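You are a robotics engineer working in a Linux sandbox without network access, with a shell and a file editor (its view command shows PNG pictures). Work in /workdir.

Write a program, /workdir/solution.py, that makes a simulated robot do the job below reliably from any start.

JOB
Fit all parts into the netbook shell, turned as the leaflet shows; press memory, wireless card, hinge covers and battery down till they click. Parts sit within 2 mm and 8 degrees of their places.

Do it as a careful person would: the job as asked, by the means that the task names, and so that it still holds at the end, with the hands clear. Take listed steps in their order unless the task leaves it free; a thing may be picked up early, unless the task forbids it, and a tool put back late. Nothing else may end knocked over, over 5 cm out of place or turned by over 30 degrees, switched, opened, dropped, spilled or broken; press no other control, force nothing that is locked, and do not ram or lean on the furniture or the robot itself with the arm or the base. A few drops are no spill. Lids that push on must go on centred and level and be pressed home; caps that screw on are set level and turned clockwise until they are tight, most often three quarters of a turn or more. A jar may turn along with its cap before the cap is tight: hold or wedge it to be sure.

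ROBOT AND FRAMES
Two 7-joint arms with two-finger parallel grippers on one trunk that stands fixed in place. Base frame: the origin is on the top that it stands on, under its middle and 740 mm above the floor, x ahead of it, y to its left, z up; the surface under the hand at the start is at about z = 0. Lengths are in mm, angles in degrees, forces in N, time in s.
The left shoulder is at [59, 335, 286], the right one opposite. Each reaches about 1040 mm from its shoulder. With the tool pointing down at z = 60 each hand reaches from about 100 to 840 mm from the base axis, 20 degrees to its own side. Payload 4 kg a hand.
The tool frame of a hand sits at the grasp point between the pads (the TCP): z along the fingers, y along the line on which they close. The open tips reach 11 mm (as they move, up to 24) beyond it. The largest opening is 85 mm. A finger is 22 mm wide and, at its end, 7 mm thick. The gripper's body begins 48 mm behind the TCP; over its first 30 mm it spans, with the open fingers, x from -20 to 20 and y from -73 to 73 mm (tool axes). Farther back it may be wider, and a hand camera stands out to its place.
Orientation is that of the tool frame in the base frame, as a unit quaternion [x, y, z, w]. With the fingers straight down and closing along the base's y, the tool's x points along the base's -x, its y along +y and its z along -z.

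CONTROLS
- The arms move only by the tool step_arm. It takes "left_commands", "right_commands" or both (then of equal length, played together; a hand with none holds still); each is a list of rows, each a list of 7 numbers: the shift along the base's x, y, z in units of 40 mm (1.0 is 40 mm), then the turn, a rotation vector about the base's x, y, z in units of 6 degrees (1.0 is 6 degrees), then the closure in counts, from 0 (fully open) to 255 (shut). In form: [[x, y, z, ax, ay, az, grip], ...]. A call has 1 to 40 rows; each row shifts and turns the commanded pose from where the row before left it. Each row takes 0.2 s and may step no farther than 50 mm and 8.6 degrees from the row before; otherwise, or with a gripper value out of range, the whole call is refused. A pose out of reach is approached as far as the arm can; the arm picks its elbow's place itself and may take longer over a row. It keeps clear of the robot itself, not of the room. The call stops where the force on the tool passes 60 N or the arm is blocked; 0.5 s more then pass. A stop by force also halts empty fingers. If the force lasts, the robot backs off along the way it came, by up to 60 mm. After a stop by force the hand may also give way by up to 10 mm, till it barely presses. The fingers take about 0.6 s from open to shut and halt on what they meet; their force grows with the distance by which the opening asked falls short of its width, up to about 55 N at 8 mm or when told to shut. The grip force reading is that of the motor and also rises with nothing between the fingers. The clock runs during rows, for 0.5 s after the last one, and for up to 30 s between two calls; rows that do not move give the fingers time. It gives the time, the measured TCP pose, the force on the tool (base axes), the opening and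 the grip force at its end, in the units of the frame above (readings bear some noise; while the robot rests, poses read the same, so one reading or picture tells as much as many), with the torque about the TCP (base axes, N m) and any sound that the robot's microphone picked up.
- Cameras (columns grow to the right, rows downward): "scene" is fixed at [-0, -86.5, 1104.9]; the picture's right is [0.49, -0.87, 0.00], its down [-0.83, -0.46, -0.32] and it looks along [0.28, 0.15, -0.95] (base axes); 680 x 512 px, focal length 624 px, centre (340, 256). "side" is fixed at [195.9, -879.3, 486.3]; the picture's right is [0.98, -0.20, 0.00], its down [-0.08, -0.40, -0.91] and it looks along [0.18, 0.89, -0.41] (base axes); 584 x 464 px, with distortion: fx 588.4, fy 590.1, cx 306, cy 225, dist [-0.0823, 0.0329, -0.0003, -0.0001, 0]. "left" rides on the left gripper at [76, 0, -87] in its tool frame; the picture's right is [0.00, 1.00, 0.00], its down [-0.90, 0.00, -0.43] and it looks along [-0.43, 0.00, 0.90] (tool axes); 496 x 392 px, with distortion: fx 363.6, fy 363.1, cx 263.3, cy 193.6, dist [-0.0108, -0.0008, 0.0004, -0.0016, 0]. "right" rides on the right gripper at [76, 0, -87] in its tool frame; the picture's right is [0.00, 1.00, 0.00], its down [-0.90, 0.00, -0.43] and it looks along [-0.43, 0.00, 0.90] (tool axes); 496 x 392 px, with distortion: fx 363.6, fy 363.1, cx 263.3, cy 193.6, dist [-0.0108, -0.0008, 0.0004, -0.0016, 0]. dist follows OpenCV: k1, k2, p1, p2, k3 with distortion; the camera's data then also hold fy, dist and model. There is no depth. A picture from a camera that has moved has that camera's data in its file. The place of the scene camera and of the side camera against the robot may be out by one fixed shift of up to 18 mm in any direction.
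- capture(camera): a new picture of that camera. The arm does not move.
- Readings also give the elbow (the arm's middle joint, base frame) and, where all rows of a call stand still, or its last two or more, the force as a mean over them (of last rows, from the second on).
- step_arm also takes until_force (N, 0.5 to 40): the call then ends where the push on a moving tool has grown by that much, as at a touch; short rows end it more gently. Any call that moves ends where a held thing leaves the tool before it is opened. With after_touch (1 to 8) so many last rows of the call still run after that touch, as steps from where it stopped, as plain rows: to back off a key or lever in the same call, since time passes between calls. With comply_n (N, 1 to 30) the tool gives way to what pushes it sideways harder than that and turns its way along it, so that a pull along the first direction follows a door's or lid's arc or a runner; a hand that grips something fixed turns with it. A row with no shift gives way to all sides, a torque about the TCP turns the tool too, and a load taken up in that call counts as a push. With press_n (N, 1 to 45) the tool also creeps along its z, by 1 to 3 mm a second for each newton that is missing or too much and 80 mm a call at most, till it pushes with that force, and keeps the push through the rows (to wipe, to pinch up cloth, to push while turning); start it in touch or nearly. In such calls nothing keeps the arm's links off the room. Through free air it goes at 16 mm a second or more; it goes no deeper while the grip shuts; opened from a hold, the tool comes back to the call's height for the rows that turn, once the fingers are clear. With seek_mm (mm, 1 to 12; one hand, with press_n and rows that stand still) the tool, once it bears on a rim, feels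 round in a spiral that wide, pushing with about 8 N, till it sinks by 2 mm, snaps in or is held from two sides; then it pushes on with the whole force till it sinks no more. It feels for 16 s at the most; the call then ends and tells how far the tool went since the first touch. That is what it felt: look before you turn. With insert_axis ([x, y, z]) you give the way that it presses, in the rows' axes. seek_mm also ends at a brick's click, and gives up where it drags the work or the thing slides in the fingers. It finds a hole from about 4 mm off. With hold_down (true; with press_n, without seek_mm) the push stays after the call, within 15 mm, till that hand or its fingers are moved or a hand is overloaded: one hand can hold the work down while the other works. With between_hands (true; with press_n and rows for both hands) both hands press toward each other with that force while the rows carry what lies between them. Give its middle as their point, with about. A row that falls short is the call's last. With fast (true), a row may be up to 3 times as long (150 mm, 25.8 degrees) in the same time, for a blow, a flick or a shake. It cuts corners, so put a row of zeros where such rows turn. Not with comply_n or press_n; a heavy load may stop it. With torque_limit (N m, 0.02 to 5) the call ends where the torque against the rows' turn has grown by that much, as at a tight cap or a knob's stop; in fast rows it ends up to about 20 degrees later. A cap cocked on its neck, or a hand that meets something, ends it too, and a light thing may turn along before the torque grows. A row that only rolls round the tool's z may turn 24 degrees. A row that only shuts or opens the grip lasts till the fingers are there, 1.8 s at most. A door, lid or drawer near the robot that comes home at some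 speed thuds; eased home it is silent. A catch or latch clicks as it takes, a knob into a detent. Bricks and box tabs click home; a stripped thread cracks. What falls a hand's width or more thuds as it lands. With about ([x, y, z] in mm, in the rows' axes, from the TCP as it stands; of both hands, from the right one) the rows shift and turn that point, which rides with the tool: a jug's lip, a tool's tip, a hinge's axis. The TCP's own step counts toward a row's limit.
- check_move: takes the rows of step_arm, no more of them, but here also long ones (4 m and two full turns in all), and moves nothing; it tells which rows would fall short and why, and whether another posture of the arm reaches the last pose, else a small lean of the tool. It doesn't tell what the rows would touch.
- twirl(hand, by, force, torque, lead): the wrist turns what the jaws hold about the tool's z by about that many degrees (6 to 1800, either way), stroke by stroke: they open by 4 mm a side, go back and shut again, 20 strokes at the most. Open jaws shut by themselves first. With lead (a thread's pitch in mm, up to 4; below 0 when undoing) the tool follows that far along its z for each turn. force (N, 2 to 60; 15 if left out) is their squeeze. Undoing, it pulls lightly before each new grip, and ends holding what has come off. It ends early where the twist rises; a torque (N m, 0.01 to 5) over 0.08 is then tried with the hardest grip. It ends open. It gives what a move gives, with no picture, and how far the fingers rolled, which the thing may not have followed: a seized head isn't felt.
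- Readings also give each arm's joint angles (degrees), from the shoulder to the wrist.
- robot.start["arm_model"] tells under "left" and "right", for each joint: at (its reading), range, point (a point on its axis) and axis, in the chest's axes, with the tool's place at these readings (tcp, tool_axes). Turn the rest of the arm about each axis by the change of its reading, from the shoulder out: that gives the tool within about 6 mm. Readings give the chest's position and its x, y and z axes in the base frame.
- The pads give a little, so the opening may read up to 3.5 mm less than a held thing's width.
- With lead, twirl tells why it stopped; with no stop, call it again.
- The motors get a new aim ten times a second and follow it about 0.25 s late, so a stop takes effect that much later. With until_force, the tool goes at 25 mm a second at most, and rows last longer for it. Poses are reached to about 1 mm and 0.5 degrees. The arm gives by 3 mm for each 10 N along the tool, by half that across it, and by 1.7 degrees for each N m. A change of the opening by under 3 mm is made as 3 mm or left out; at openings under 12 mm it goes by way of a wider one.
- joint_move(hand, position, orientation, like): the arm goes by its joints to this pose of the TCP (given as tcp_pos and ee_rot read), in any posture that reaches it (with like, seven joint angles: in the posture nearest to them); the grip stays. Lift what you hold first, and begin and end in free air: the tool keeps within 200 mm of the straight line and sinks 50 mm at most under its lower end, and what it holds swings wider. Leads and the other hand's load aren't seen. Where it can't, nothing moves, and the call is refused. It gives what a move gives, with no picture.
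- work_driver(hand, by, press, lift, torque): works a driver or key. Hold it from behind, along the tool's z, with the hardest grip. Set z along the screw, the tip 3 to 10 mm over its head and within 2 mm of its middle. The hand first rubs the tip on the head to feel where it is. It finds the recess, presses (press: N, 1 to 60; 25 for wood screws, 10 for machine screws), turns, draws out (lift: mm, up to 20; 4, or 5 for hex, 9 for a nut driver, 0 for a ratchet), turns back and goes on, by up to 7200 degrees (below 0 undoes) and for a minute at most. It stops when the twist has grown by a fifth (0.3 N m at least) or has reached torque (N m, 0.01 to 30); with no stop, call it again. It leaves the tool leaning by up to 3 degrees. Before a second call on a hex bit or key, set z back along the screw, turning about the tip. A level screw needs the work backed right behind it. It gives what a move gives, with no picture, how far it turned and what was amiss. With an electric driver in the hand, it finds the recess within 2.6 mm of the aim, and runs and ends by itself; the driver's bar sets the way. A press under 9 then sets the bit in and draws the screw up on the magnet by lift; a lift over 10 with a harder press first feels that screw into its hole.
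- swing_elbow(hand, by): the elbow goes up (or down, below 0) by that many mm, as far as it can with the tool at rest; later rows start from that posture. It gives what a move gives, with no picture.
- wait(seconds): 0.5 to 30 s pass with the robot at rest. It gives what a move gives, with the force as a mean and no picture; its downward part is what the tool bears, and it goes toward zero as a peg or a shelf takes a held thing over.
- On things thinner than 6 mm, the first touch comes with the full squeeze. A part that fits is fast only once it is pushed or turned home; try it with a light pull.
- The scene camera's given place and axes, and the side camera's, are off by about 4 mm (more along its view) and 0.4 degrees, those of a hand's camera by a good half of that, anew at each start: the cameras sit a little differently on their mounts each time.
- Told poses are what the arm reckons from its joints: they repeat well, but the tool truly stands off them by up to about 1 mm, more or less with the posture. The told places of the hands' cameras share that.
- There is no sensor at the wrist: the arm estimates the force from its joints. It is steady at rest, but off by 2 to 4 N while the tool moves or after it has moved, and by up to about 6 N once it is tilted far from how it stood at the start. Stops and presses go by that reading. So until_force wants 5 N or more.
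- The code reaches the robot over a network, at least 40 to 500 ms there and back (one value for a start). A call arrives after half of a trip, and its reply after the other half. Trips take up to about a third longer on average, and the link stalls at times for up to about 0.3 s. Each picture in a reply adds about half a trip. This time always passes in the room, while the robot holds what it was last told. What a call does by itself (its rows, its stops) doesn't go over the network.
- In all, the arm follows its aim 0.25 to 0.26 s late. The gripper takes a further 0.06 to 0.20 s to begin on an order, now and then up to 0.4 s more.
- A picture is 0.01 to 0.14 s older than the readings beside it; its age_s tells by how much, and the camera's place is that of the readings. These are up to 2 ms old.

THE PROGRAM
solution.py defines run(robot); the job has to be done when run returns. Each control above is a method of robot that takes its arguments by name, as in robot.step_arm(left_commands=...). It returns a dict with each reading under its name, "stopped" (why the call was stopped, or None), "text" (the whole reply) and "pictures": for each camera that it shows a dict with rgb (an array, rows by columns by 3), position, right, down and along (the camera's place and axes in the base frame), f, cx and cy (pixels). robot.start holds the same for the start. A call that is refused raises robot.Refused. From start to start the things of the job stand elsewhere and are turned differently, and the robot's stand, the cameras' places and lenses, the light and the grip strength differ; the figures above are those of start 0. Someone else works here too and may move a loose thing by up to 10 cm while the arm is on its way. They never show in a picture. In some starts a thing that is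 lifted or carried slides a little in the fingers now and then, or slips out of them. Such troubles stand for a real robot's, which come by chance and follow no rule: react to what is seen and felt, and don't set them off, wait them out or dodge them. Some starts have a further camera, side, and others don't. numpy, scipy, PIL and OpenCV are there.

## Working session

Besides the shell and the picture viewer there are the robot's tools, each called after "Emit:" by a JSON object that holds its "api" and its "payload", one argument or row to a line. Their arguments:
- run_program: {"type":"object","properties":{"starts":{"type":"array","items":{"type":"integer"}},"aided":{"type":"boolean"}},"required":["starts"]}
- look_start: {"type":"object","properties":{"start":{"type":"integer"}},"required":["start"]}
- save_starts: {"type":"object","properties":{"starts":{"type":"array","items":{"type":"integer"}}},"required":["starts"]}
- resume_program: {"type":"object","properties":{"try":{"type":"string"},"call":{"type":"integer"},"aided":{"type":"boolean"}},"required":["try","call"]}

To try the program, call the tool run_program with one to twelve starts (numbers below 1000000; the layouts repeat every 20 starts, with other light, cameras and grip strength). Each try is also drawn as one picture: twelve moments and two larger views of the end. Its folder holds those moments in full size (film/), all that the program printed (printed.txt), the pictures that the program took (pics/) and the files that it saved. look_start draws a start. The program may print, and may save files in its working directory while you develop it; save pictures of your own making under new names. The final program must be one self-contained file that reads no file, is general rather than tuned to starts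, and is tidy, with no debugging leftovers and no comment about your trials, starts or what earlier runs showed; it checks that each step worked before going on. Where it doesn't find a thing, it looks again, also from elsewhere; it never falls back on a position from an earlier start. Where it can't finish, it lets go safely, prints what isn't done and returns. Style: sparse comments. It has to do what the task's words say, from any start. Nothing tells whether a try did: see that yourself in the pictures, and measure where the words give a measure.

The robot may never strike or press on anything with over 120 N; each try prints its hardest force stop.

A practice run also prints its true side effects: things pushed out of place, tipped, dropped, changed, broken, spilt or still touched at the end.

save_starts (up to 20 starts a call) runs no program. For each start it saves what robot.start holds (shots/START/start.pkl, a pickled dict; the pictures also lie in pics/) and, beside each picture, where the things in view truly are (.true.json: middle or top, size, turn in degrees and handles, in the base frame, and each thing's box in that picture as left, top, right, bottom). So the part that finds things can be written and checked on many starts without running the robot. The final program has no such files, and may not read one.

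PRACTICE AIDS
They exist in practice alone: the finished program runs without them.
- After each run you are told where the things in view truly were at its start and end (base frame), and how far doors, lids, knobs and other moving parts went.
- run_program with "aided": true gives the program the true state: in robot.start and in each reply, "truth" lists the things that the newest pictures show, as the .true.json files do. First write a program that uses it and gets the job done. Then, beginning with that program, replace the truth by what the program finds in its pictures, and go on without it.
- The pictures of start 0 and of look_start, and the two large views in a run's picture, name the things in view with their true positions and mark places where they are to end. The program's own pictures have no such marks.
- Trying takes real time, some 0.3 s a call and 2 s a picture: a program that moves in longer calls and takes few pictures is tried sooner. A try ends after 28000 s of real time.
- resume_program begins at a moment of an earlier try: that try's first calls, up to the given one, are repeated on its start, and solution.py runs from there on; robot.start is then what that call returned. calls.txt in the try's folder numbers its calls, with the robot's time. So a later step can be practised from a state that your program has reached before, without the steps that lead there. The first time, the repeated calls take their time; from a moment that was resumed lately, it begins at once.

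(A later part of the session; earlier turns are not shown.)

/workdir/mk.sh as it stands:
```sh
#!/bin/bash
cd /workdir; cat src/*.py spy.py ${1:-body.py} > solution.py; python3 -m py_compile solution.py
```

```bash
cd /workdir && cat src/c_models.py src/b_stuff.py src/f_bench.py
```

```text
FLOOR = 3.0
MAT_THICKNESS = 8.0
CLICK_TRAVEL = 1.1


def rounded(w, d, r):
    arcs = [np.radians(90 * k + np.linspace(0, 90, 5)) for k in range(4)]
    return np.vstack([c + r * np.c_[np.cos(a), np.sin(a)]
                      for c, a in zip(np.roll(oblong(0, 0, w - 2 * r, d - 2 * r), 2, 0), arcs)])


def ring(stuff, inner, outer, z0, z1):
    return [prism(stuff, np.array([inner[k - 1], outer[k - 1], outer[k], inner[k]]), z0, z1) for k in range(len(inner))]


def wall(stuff, a, b, z0, z1):
    """A 2 mm wall to the right of the line from a to b, bevelled toward that line."""
    a, b = np.array(a, float), np.array(b, float)
    out = unit([b[1] - a[1], a[0] - b[0]])
    foot, top = (np.array([a + t * out, a + 2 * out, b + 2 * out, b + t * out]) for t in (0, 1.85))
    return stack(stuff, (foot, z0), (foot, z1 - 1.1), (top, z1))


def pocket(x, y, w, d):
    corners = oblong(x, y, w + 0.75, d + 0.75)
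    ways = unit(corners - np.roll(corners, 1, 0))
    return [wall('grey', corners[k - 1] - 2 * ways[k], corners[k] + 2 * ways[k], FLOOR, FLOOR + 3.5) for k in range(4)]


def socket(x, y, w, d, arm):
    w, d = w / 2 + 0.38, d / 2 + 0.38
    lines = np.array([[[w, -d - 2], [w, d + 2]], [[w + 2, d], [w - arm, d]], [[w - arm, -d], [w + 2, -d]]])
    return [wall('black', *(side * line + [x, y]), 2, 6.5) for side in (-1, 1) for line in lines]


def peg(stuff, x, y, z0, z1):
    return stack(stuff, (circle(x, y, 3.7, 10), z0), (circle(x, y, 3.7, 10), z1 - 2.4), (circle(x, y, 0.8, 10), z1))


def holes(places, z, diameter, collar=0):
    return ([mark('gold', circle(x, y, collar), z) for x, y in places if collar]
            + [mark('hole', circle(x, y, diameter, 12), z, 2) for x, y in places])


def shell_solids():
    """x runs to the right in the leaflet, y to the back, z up from the mat."""
    inner = rounded(260, 178, 6)
    solids = [prism('white', inner, 0, FLOOR)] + ring('white', inner, rounded(266.3, 184.3, 9.15), 0, 10)
    for place in ((0, 63, 186, 44), (52, 9, 45, 45), (55, -64, 54, 39), (-50, -72, 36, 24),
                  (-114, -71, 20, 28), (114, -71, 20, 28), (117, 20, 18, 14)):
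        solids += pocket(*place)
    solids += [peg('grey', x, -64, FLOOR, 13) for x in (19, 91)]
    solids += [peg('grey', x, y, FLOOR, 11) for x in (-114, 114) for y in (50, 74)]
    for x, y in ((87, -15), (87, -33), (-37, 26), (9, -10), (-115, 26)):
        solids += [peg('grey', x, y, FLOOR, 12), prism('grey', circle(x, y, 9), FLOOR, 5.5)]
    return solids + [prism('grey', circle(x, y, 7.1), FLOOR, 5.5) for x, y in ((117, -24), (-115, -44), (-33, -44))]


def board_solids():
    holder = circle(-32, -24, 25.1)
    return ([box('green', 0, 0, 140, 86, 0, 2), box('label', -22, 17, 24, 24, 2, 3.2),
             box('metal', -62, -4, 16, 26, 2, 14), box('metal', -62, -25, 16, 17, 2, 15),
             box('black', 24, -24, 50.2, 16.2, 2, 4), box('black', 46, 22, 22.1, 16.1, 2, 4),
             box('black', 18, 12, 12, 12, 2, 2.5), prism('metal', circle(-32, -24, 19.4, 20), 2, 3.3),
             peg('hole', -45, 17, 2, 11.5), peg('hole', 1, 17, 2, 11.5)]
            + [wall('black', holder[k - 1], holder[k], 2, 5) for k in range(len(holder))]
            + socket(24, -24, 67.7, 30, 16.2) + socket(46, 22, 30, 27, 5.4)
            + holes([(-62, 34), (16, 34), (62, -2)], 2, 4.5, 9.3))


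def rounded_box(stuff, w, d, h, r):
    ways = unit(list(itertools.product((0, 1), repeat=3))[1:])
    corner = np.array([w, d, h]) / 2 - r + r * ways
    return Solid(np.vstack([corner * signs for signs in itertools.product((-1, 1), repeat=3)]) + UP * h / 2, stuff)


def tapered(stuff, w, d, z0, z1, z2, inset):
    return stack(stuff, (oblong(0, 0, w, d), z0), (oblong(0, 0, w, d), z1), (oblong(0, 0, w - 2 * inset, d - 2 * inset), z2))


def tip_reach(width):
    """How far the finger tips reach beyond the TCP at this opening."""
    return math.sqrt(57.5 ** 2 - (width / 2 - 5.5) ** 2) - 33


def pad_solids(width):
    tip, a = tip_reach(width), np.radians(np.linspace(0, 90, 5))
    side = np.vstack([[11, tip - 37.4], np.c_[6.3 + 4.7 * np.cos(a), tip - 4.7 + 4.7 * np.sin(a)]])
    side = np.vstack([side, side * [-1, 1]])
    return [Solid([[x, s * (width / 2 + y), z] for x, z in side for y in span], stuff)
            for s in (-1, 1) for stuff, span in (('black', (0.1, 1.6)), ('grey', (1.6, 6.7)))]


@functools.lru_cache(maxsize=None)
def fingers(width):
    """A hull of both fingers at this opening (whole mm), in the tool's frame."""
    tip = tip_reach(width)
    levels = ((22, 7, tip), (22, 7, tip - 13), (28, 30, tip - 49), (40, 34, tip - 75))
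    return Model([stack('black', *[(oblong(0, s * (width + thick) / 2, wide, thick), z) for wide, thick, z in pair])
                  for s in (-1, 1) for pair in zip(levels, levels[1:])], 9)


WRIST = Model([box('black', 0, 0, 44, 160, -80, -42), prism('black', circle(0, 0, 92, 12), -260, -66),
               prism('black', circle(0, 0, 130, 12), -360, -260), box('black', 66, 0, 72, 96, -125, -69),
               box('black', -54, 0, 28, 60, -118, -72), box('black', 57, 0, 56, 96, -185, -145)], 14)


class Grip:
    """A pair of opposite faces: their middle, the axis between them, and their extent (across, along the axis, up)."""

    def __init__(self, middle, axis, size, cost=0.0):
        self.middle, self.axis, self.size, self.cost = np.array(middle, float), np.array(axis, float), size, cost


def grip_x(x, y, w, d, z0, z1, cost=0.0):
    return Grip((x, y, (z0 + z1) / 2), (1, 0, 0), (d, w, z1 - z0), cost)


def grip_y(x, y, w, d, z0, z1, cost=0.0):
    return Grip((x, y, (z0 + z1) / 2), (0, 1, 0), (w, d, z1 - z0), cost)


def grips_box(x, y, w, d, z0, z1, cost=0.0):
    return [grip_x(x, y, w, d, z0, z1, cost), grip_y(x, y, w, d, z0, z1, cost)]


def grips_block(w, d, h):
    return grips_box(0, 0, w, d, 0, h) + [Grip((0, 0, h / 2), (0, 0, 1), (w, h, d))]


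def grips_round(diameter, h):
    return ([Grip((0, 0, h / 2), rz(a)[:, 0], (2, diameter, h)) for a in range(0, 180, 15)]
            + [Grip((0, 0, h / 2), UP, (0.7 * diameter, h, 0.7 * diameter))])


class Sign:
    """Pairs of a dark and a light point, on the face whose frame is given; plain faces have less contrast than least."""

    def __init__(self, face, dark, light, least=0.3):
        self.normal, self.least = face[:3, 2], least
        self.dark, self.light = (apply(face, np.c_[points, np.zeros(len(points))]) for points in (dark, light))


class Kind:
    """A sort of thing. turns: in how many turns about z it is alike (0: in all); flips: alike upside down;
    rests: which of its directions may point up besides z; signs: what tells a block's faces apart."""

    def __init__(self, name, solids, grips=(), turns=1, flips=False, rests=(), signs=(), spacing=1.6):
        self.name, self.model, self.grips, self.signs = name, Model(solids, spacing), grips, signs
        self.turns, self.flips, self.rests = turns, flips, unit([UP, *rests])
        self.flip = frame(turn([180, 0, 0]), 2 * self.model.middle)
        self.stuff = np.bincount(self.model.skin_stuffs).argmax()

    def twins(self):
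        """The moves after which a block fills nearly the same room, one for each side that its top may face."""
        size, middle = self.model.size, self.model.middle
        turns = [turn(v) for v in ([0, 0, 0], [180, 0, 0], [90, 0, 0], [-90, 0, 0], [0, 90, 0], [0, -90, 0])]
        return [frame(R, middle - R @ middle) for R in turns if np.abs(np.abs(R @ size) - size).max() < 1.3]

    def alike(self):
        """The moves after which it looks the same."""
        moves = [flat(0, 0, 0, 360 * k / (self.turns or 24)) for k in range(self.turns or 24)]
        return moves + [T @ self.flip for T in moves if self.flips]

    def apart(self, A, B):
        """How far its corners lie apart in two poses."""
        return min(np.linalg.norm(apply(A @ T - B, self.model.box), axis=1).max() for T in self.alike())

    def resting(self, up):
        """If this direction of it points up: on which of its rests it comes to lie, and through what angle it falls."""
        ups = np.array([rz(360 * k / (self.turns or 24)) @ up for k in range(self.turns or 24)])
        if self.flips:
            ups[:, 2] = np.abs(ups[:, 2])
        nearness = (ups @ self.rests.T).max(0)
        return self.rests[nearness.argmax()], math.degrees(math.acos(min(1.0, nearness.max())))


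ANY_FACE = ((1, 0, 0), (0, 1, 0), (0, 0, -1))
INLET_ENDS = [frame(np.array([[0, 0, s], [s, 0, 0], [0, 1, 0]]), (9 * s, 0, 10)) for s in (-1, 1)]

SHELL = Kind('shell', shell_solids(), spacing=2.2)
SPEAKER = Kind('speaker', [box('black', 0, 0, 20, 28, 0, 14.4), mark('metal', circle(0, 0, 16, 20), 14.4),
                           mark('black', circle(0, 0, 13, 20), 14.4, 2)], grips_block(20, 28, 14.4), 2, rests=ANY_FACE,
               signs=[Sign(flat(0, 0, 14.4), circle(0, 0, 9), circle(0, 0, 14.5), 0.1)])
READER = Kind('card reader', [box('yellow', 0, 0, 36.1, 24.1, 0, 10.3), mark('black', oblong(0, 0, 27, 3), 10.3)],
              grips_block(36, 24, 10.3), 2, rests=ANY_FACE,
              signs=[Sign(flat(0, 0, 10.3), oblong(0, 0, 16, 0.5), oblong(0, 0, 16, 12))])
DRIVE = Kind('flash drive', [box('metal', 0, 0, 54, 39, 0, 10), mark('label', oblong(0, 0, 42, 30), 10),
                             mark('orange', oblong(0, 10.5, 42, 9), 10, 2)], grips_box(0, 0, 54, 39, 0, 10), spacing=2)
PORT = Kind('port board', [box('green', 0, 0, 44, 34, 0, 1.8), box('metal', 13, 0, 16, 28, 1.8, 12)]
            + holes([(-15, -9), (-15, 9)], 1.8, 5.2, 9.3), grips_box(13, 0, 16, 28, 1.8, 12))
INLET = Kind('charging inlet', [box('purple', 0, 0, 18, 14, 0, 14.4)]
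             + [mark('black', circle(0, 0, 5, 12), 0).moved(T) for T in INLET_ENDS], grips_block(18, 14, 14.4), 2,
             rests=ANY_FACE, signs=[Sign(T, circle(0, 0, 1.5), circle(0, 0, 7.5)) for T in INLET_ENDS], spacing=1.2)
BUFFER = Kind('drive buffer', [prism('red', circle(0, 0, 11, 20), 0, 13)] + holes([(0, 0)], 13, 4.4),
              grips_round(11, 13), 0, flips=True, rests=[(1, 0, 0)], spacing=1.2)
BOARD = Kind('main board', board_solids(), [grip_y(-3, -24, 18, 34.8, 2, 6.5), grip_y(51, -24, 18, 34.8, 2, 6.5, 4),
                                            grip_x(46, 22, 34.8, 31.8, 2, 6.5, 4), grip_x(-62, -4, 16, 26, 2, 14, 4)],
             spacing=2.2)
# The coin's side mirrors the ground, so only its top is looked for.
COIN = Kind('coin cell', [Solid(prism('mirror', circle(0, 0, 24, 24), 0, 5).points, 'mirror', True)], grips_round(24, 5), 0)
WIRELESS = Kind('wireless card', [box('red', 0, 0, 30, 27, 0, 1.6), mark('gold', oblong(0, -11.7, 26, 3.6), 1.6),
                                  box('metal', 0, 2, 20, 15, 1.6, 3.9)], grips_box(0, 0, 30, 27, 0, 3.6))
MEMORY = Kind('memory module', [box('blue', 0, 0, 67.6, 30, 0, 1.7), mark('gold', oblong(0, -13, 62, 3.6), 1.7)]
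              + [box('black', x, 3, 11, 13, 1.7, 3.6) for x in (-24, -8, 8, 24)], [grip_y(0, 0, 67.6, 30, -1.2, 3.6)])
FAN = Kind('fan', [box('black', 0, 0, 45, 45, 0, 10.6), mark('hole', circle(0, 0, 40.6, 24), 10.6),
                   mark('black', circle(0, 0, 17), 10.6, 2), mark('metal', circle(0, 0, 13.6), 10.6, 3)],
           grips_box(0, 0, 45, 45, 0, 10.6), 4, spacing=2)
SINK = Kind('heat sink', [box('copper', 0, 0, 34.4, 34, 0, 12), box('copper', 0, 0, 58, 12, 0, 1.6)]
            + holes([(-23, 0), (23, 0)], 1.6, 5), grips_box(0, 0, 34.4, 34, 0, 12), 2)
HINGE = Kind('hinge', [box('metal', 0, 0, 24, 36, 0, 2), tapered('metal', 14, 10, 2, 15, 18, 2)]
             + holes([(0, -12), (0, 12)], 2, 5.2), grips_box(0, 0, 14, 10, 2, 15), 2,
             rests=[(0.91, 0, -0.41), (0, 0.72, -0.7)], spacing=1.4)
COVER = Kind('hinge cover', [rounded_box('black', 19.2, 15.2, 18, 2)], grips_block(19, 15, 18), 2, rests=ANY_FACE,
             signs=[Sign(frame(turn([180, 0, 0])), sides(19.2, 15.2, 3.6), sides(19.2, 15.2, 2), 0.235)], spacing=1.2)
BATTERY = Kind('battery', [box('black', 0, 0, 186, 44, 0, 19), mark('label', oblong(0, 0, 90.4, 30.4), 19),
                           mark('print', oblong(28, 0, 24, 16), 19, 2)],
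               [grip_y(x, 0, 30, 44, 0, 19, abs(x) / 10) for x in (0, 25, -25, 50, -50)], spacing=2.5)
STRIP = Kind('foam strip', [box('grey', 0, 0, 60, 8, 0, 7)], turns=2)
PAD = Kind('foam pad', [box('grey', 0, 0, 20, 24, 0, 7)], turns=2)
MAT = Kind('mat', [box('mat', 0, 0, 700, 310, 0, MAT_THICKNESS)], turns=2, spacing=3)
CLICKING = MEMORY, WIRELESS, COVER, BATTERY
LEAFLET = Model([stack('label', (oblong(0, 1, 423, 2), 0), (oblong(0, 138, 423, 2), 275))], 6)

# ---------------------------------------------------------------- what the things look like

# Per stuff: its colour, how much darker and brighter light and shade make it, and how much its saturation varies.
LOOKS = {
    'black': ((61, 60, 58), 0.25, 1.6, 0.03), 'white': ((208, 207, 199), 0.55, 1.2, 0.01),
    'grey': ((104, 103, 101), 0.45, 1.15, 0.03), 'metal': ((186, 185, 183), 0.33, 1.4, 0.05),
    'green': ((55, 102, 66), 0.5, 1.25, 0.13), 'gold': ((212, 183, 95), 0.6, 1.2, 0.11),
    'red': ((168, 58, 50), 0.35, 1.2, 0.25), 'purple': ((122, 70, 142), 0.35, 1.2, 0.15),
    'yellow': ((212, 176, 54), 0.4, 1.15, 0.19), 'orange': ((216, 132, 54), 0.5, 1.15, 0.19),
    'copper': ((135, 74, 40), 0.35, 1.7, 0.17), 'blue': ((70, 98, 160), 0.5, 1.2, 0.1),
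    'mat': ((75, 112, 142), 0.5, 1.25, 0.04), 'wood': ((186, 160, 117), 0.42, 1.25, 0.05),
    'hole': ((46, 45, 43), 0.2, 1.7, 0.05), 'label': ((215, 214, 207), 0.55, 1.2, 0.01),
    'print': ((131, 130, 128), 0.4, 1.7, 0.01), 'worktop': ((150, 150, 144), 0.5, 1.3, 0.02),
    'mirror': ((172, 163, 146), 0.4, 1.5, 0.12),
}
STUFFS = list(LOOKS)
COLOURS = np.array([look[0] for look in LOOKS.values()], float)
TONE_LOW, TONE_STEP, TONE_BINS = np.array([2.6, -1.0, -1.5]), np.array([0.1, 0.02, 0.02]), (32, 128, 128)


def tone_of(rgb):
    """Brightness, redness and blueness, all as logarithms."""
    r, g, b = np.moveaxis(np.log(rgb + 10), -1, 0)
    return np.stack([(r + g + b) / 3, r - g, b - g], -1)


def tone_code(rgb):
    bins = ((tone_of(rgb) - TONE_LOW) / TONE_STEP).astype(np.int32)
    return np.ravel_multi_index(np.moveaxis(bins, -1, 0), TONE_BINS, mode='clip').astype(np.int32)


def likeness_of(colour, darkest, brightest, spread):
    """Per tone code, from 0 to 1: how much it looks like this stuff."""
    light, red, blue = np.ix_(*[low + step * (np.arange(n) + 0.5) for low, step, n in zip(TONE_LOW, TONE_STEP, TONE_BINS)])
    low, usual, high = tone_of(np.outer([darkest, 1, brightest], colour))[:, 0]
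    shaded = tone_of((np.exp(light[..., None]) - 10) / (np.exp(usual) - 10) * colour)
    red, blue, hue = red - shaded[..., 1], blue - shaded[..., 2], np.arctan2(shaded[..., 2], shaded[..., 1])
    grain = 0.02 + 1.3 / np.exp(light)
    far = (((light - np.clip(light, low, high)) / 0.1) ** 2
           + ((red * np.cos(hue) + blue * np.sin(hue)) / (grain + spread)) ** 2
           + ((blue * np.cos(hue) - red * np.sin(hue)) / (grain + 0.3 * spread)) ** 2)
    return (1 / (1 + (far / 6) ** 2)).astype(np.float32).ravel()


LIKENESS = np.array([likeness_of(*look) for look in LOOKS.values()])

# ---------------------------------------------------------------- what stands on the bench

UNSEEN = 285.0


class Thing:
    def __init__(self, kind, pose):
        self.kind, self.pose = kind, pose
        self.seat = None
        self.studied = False
        self.refused = False

    @property
    def range(self):
        """From how far it is best looked at."""
        return 150 + self.kind.model.radius

    @property
    def middle(self):
        return apply(self.pose, self.kind.model.middle)

    def cloud(self):
        return apply(self.pose, self.kind.model.seen_from_above(self.pose))


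class Seat:
    """A part's place: on which thing, where in its frame, and how high the walls or pegs round it stand."""

    def __init__(self, kind, on, x, y, z, rim):
        self.kind, self.on, self.place, self.rim = kind, on, flat(x, y, z), rim
        self.thing = None
        self.clicked = False

    def poses(self):
        return [self.on.thing.pose @ self.place @ T for T in self.kind.alike()]

    def nearest(self, T):
        """The pose in this seat that is turned most like T."""
        best = max(self.poses(), key=lambda S: np.trace(S[:3, :3].T @ T[:3, :3]))
        best = raised(best, CLICK_TRAVEL * (self.kind in CLICKING and not self.clicked))
        return best if self.kind.turns else best @ flat(0, 0, 0, yaw_of(inv(best) @ T))

    def takes(self, T):
        """Whether a part in this pose lies in this seat."""
        off = apply(T - self.nearest(T), self.kind.model.box)
        return norm(off.mean(0)[:2]) < 1.3 and abs(off.mean(0)[2]) < 1.4 and np.linalg.norm(off, axis=1).max() < 2.2


def leaflet_seats(shell):
    """The places in the order in which the leaflet fills them."""
    board = Seat(BOARD, shell, -53, -8, 5.7, 6.5)
    hinges = [Seat(HINGE, shell, x, 62, 3.5, 7.5) for x in (-114, 114)]
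    return [Seat(SPEAKER, shell, -114, -71, 3.5, 3), Seat(SPEAKER, shell, 114, -71, 3.5, 3),
            Seat(READER, shell, -50, -72, 3.6, 3), Seat(DRIVE, shell, 55, -64, 3.4, 3.1),
            Seat(PORT, shell, 102, -24, 5.8, 6.2), Seat(INLET, shell, 117, 20, 3.4, 3.1),
            Seat(BUFFER, shell, 19, -64, 3.1, 10), Seat(BUFFER, shell, 91, -64, 3.1, 10),
            board,
            Seat(COIN, board, -32, -24, 3.1, 1.9), Seat(WIRELESS, board, 46, 22, 4.3, 1.5), Seat(MEMORY, board, 24, -24, 4.4, 1.5),
            Seat(FAN, shell, 52, 9, 3.4, 3.1), Seat(SINK, board, -22, 17, 3.4, 8.1),
            *hinges, *[Seat(COVER, hinge, 0, 0, 2.6, 14.5) for hinge in hinges],
            Seat(BATTERY, shell, 0, 63, 4.2, 2)]


class Bench:
    """The known things, and a map of how high anything else may stand."""

    CELL = 5.0
    CORNER = np.array([-500.0, -1200.0])
    SHAPE = (360, 480)

    def __init__(self, posts):
        self.things = []
        self.mistaken = []
        self.table = 0.0
        self.rng = np.random.default_rng(0)
        self.grid = self.CORNER + self.CELL * (np.moveaxis(np.indices(self.SHAPE), 0, -1) + 0.5)
        self.posts = np.zeros(self.SHAPE)
        for middle, radius, height in posts:
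            self.posts[np.linalg.norm(self.grid - middle[:2], axis=-1) < radius] = height
        self.uneven = np.zeros(self.SHAPE, bool)
        self.barred = self.posts
        self.leaflet = np.zeros(self.SHAPE)
        self.hull = np.maximum(self.posts, UNSEEN)

    def place_wall(self, shell):
        """Keeps the arms away from whatever stands behind the leaflet."""
        behind = (self.grid - shell[:2, 3]) @ shell[:2, 1] * np.sign(shell[:2, 1] @ shell[:2, 3]) - 345
        self.barred = np.maximum(self.posts, np.where(behind > 0, UNSEEN + 12 * behind, 0))
        self.hull = np.maximum(self.barred, UNSEEN)

    def loose(self):
        return [thing for thing in self.things if thing.kind.grips and not thing.seat]

    def cells(self, points):
        ij = np.clip((points[..., :2] - self.CORNER) // self.CELL, 0, np.array(self.SHAPE) - 1).astype(int)
        return ij[..., 0], ij[..., 1]

    def screens(self, kind, pose, own=(), below=()):
        """What may hide a thing's edges, each with the distance behind an edge within which it spoils that edge."""
        def listed(view):
            found, eye = own_fingers(view), view.camera[:3, 3]
            for other in self.things:
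                a, b = apply(pose, kind.model.middle) - eye, other.middle - eye
                if (other not in own and other.kind is not MAT
                        and norm(unit(a) - unit(b)) < kind.model.radius / norm(a) + other.kind.model.radius / norm(b)):
                    found.append((other.kind.model, other.pose, -0.5 if other in below or other.kind is SHELL else 2.0))
            return found
        return listed

    def ground(self, points):
        """The height of the table or the mat under these points."""
        heights = np.full(points.shape[:-1], self.table)
        for mat in (thing.pose for thing in self.things if thing.kind is MAT):
            heights[(np.abs((points[..., :2] - mat[:2, 3]) @ mat[:2, :2]) < MAT.model.high[:2]).all(-1)] += MAT_THICKNESS
        return heights

    def gap_under(self, kind, pose):
        points = apply(pose, kind.model.edge_points)
        return (points[:, 2] - self.ground(points)).min()

    def heights(self, without=None):
        heights = np.maximum(self.hull, self.table)
        for thing in self.things:
            if thing is not without:
                points = thing.cloud()
                np.maximum.at(heights, self.cells(points), points[:, 2])
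        return ndimage.grey_dilation(heights, 3)

    def headroom(self, heights, poses, points):
        """Per pose: how far these points of the hand stay above everything."""
        poses = np.array(poses)
        p = points @ poses[:, :3, :3].transpose(0, 2, 1) + poses[:, None, :3, 3]
        return (p[..., 2] - heights[self.cells(p)]).min(1)

    def cloud(self, middle, reach, without=None):
        """Points on everything near middle, the table included."""
        steps = np.arange(-reach, reach, 3.0)
        ground = np.stack(np.meshgrid(middle[0] + steps, middle[1] + steps, [0.0]), -1).reshape(-1, 3)
        ground[:, 2] = np.maximum(self.hull[self.cells(ground)], self.table)
        points = np.vstack([ground] + [t.cloud() for t in self.things if t is not without
                                       and norm(t.middle - middle) < 1.5 * reach + t.kind.model.radius])
        return points[(np.abs(points[:, :2] - middle[:2]) < reach).all(1)]
```

```bash
cd /workdir && ./mk.sh && mkdir -p old/m17 && cp src/*.py old/m17/ && wc solution.py
```

```text
  2500  15407 126195 solution.py
```

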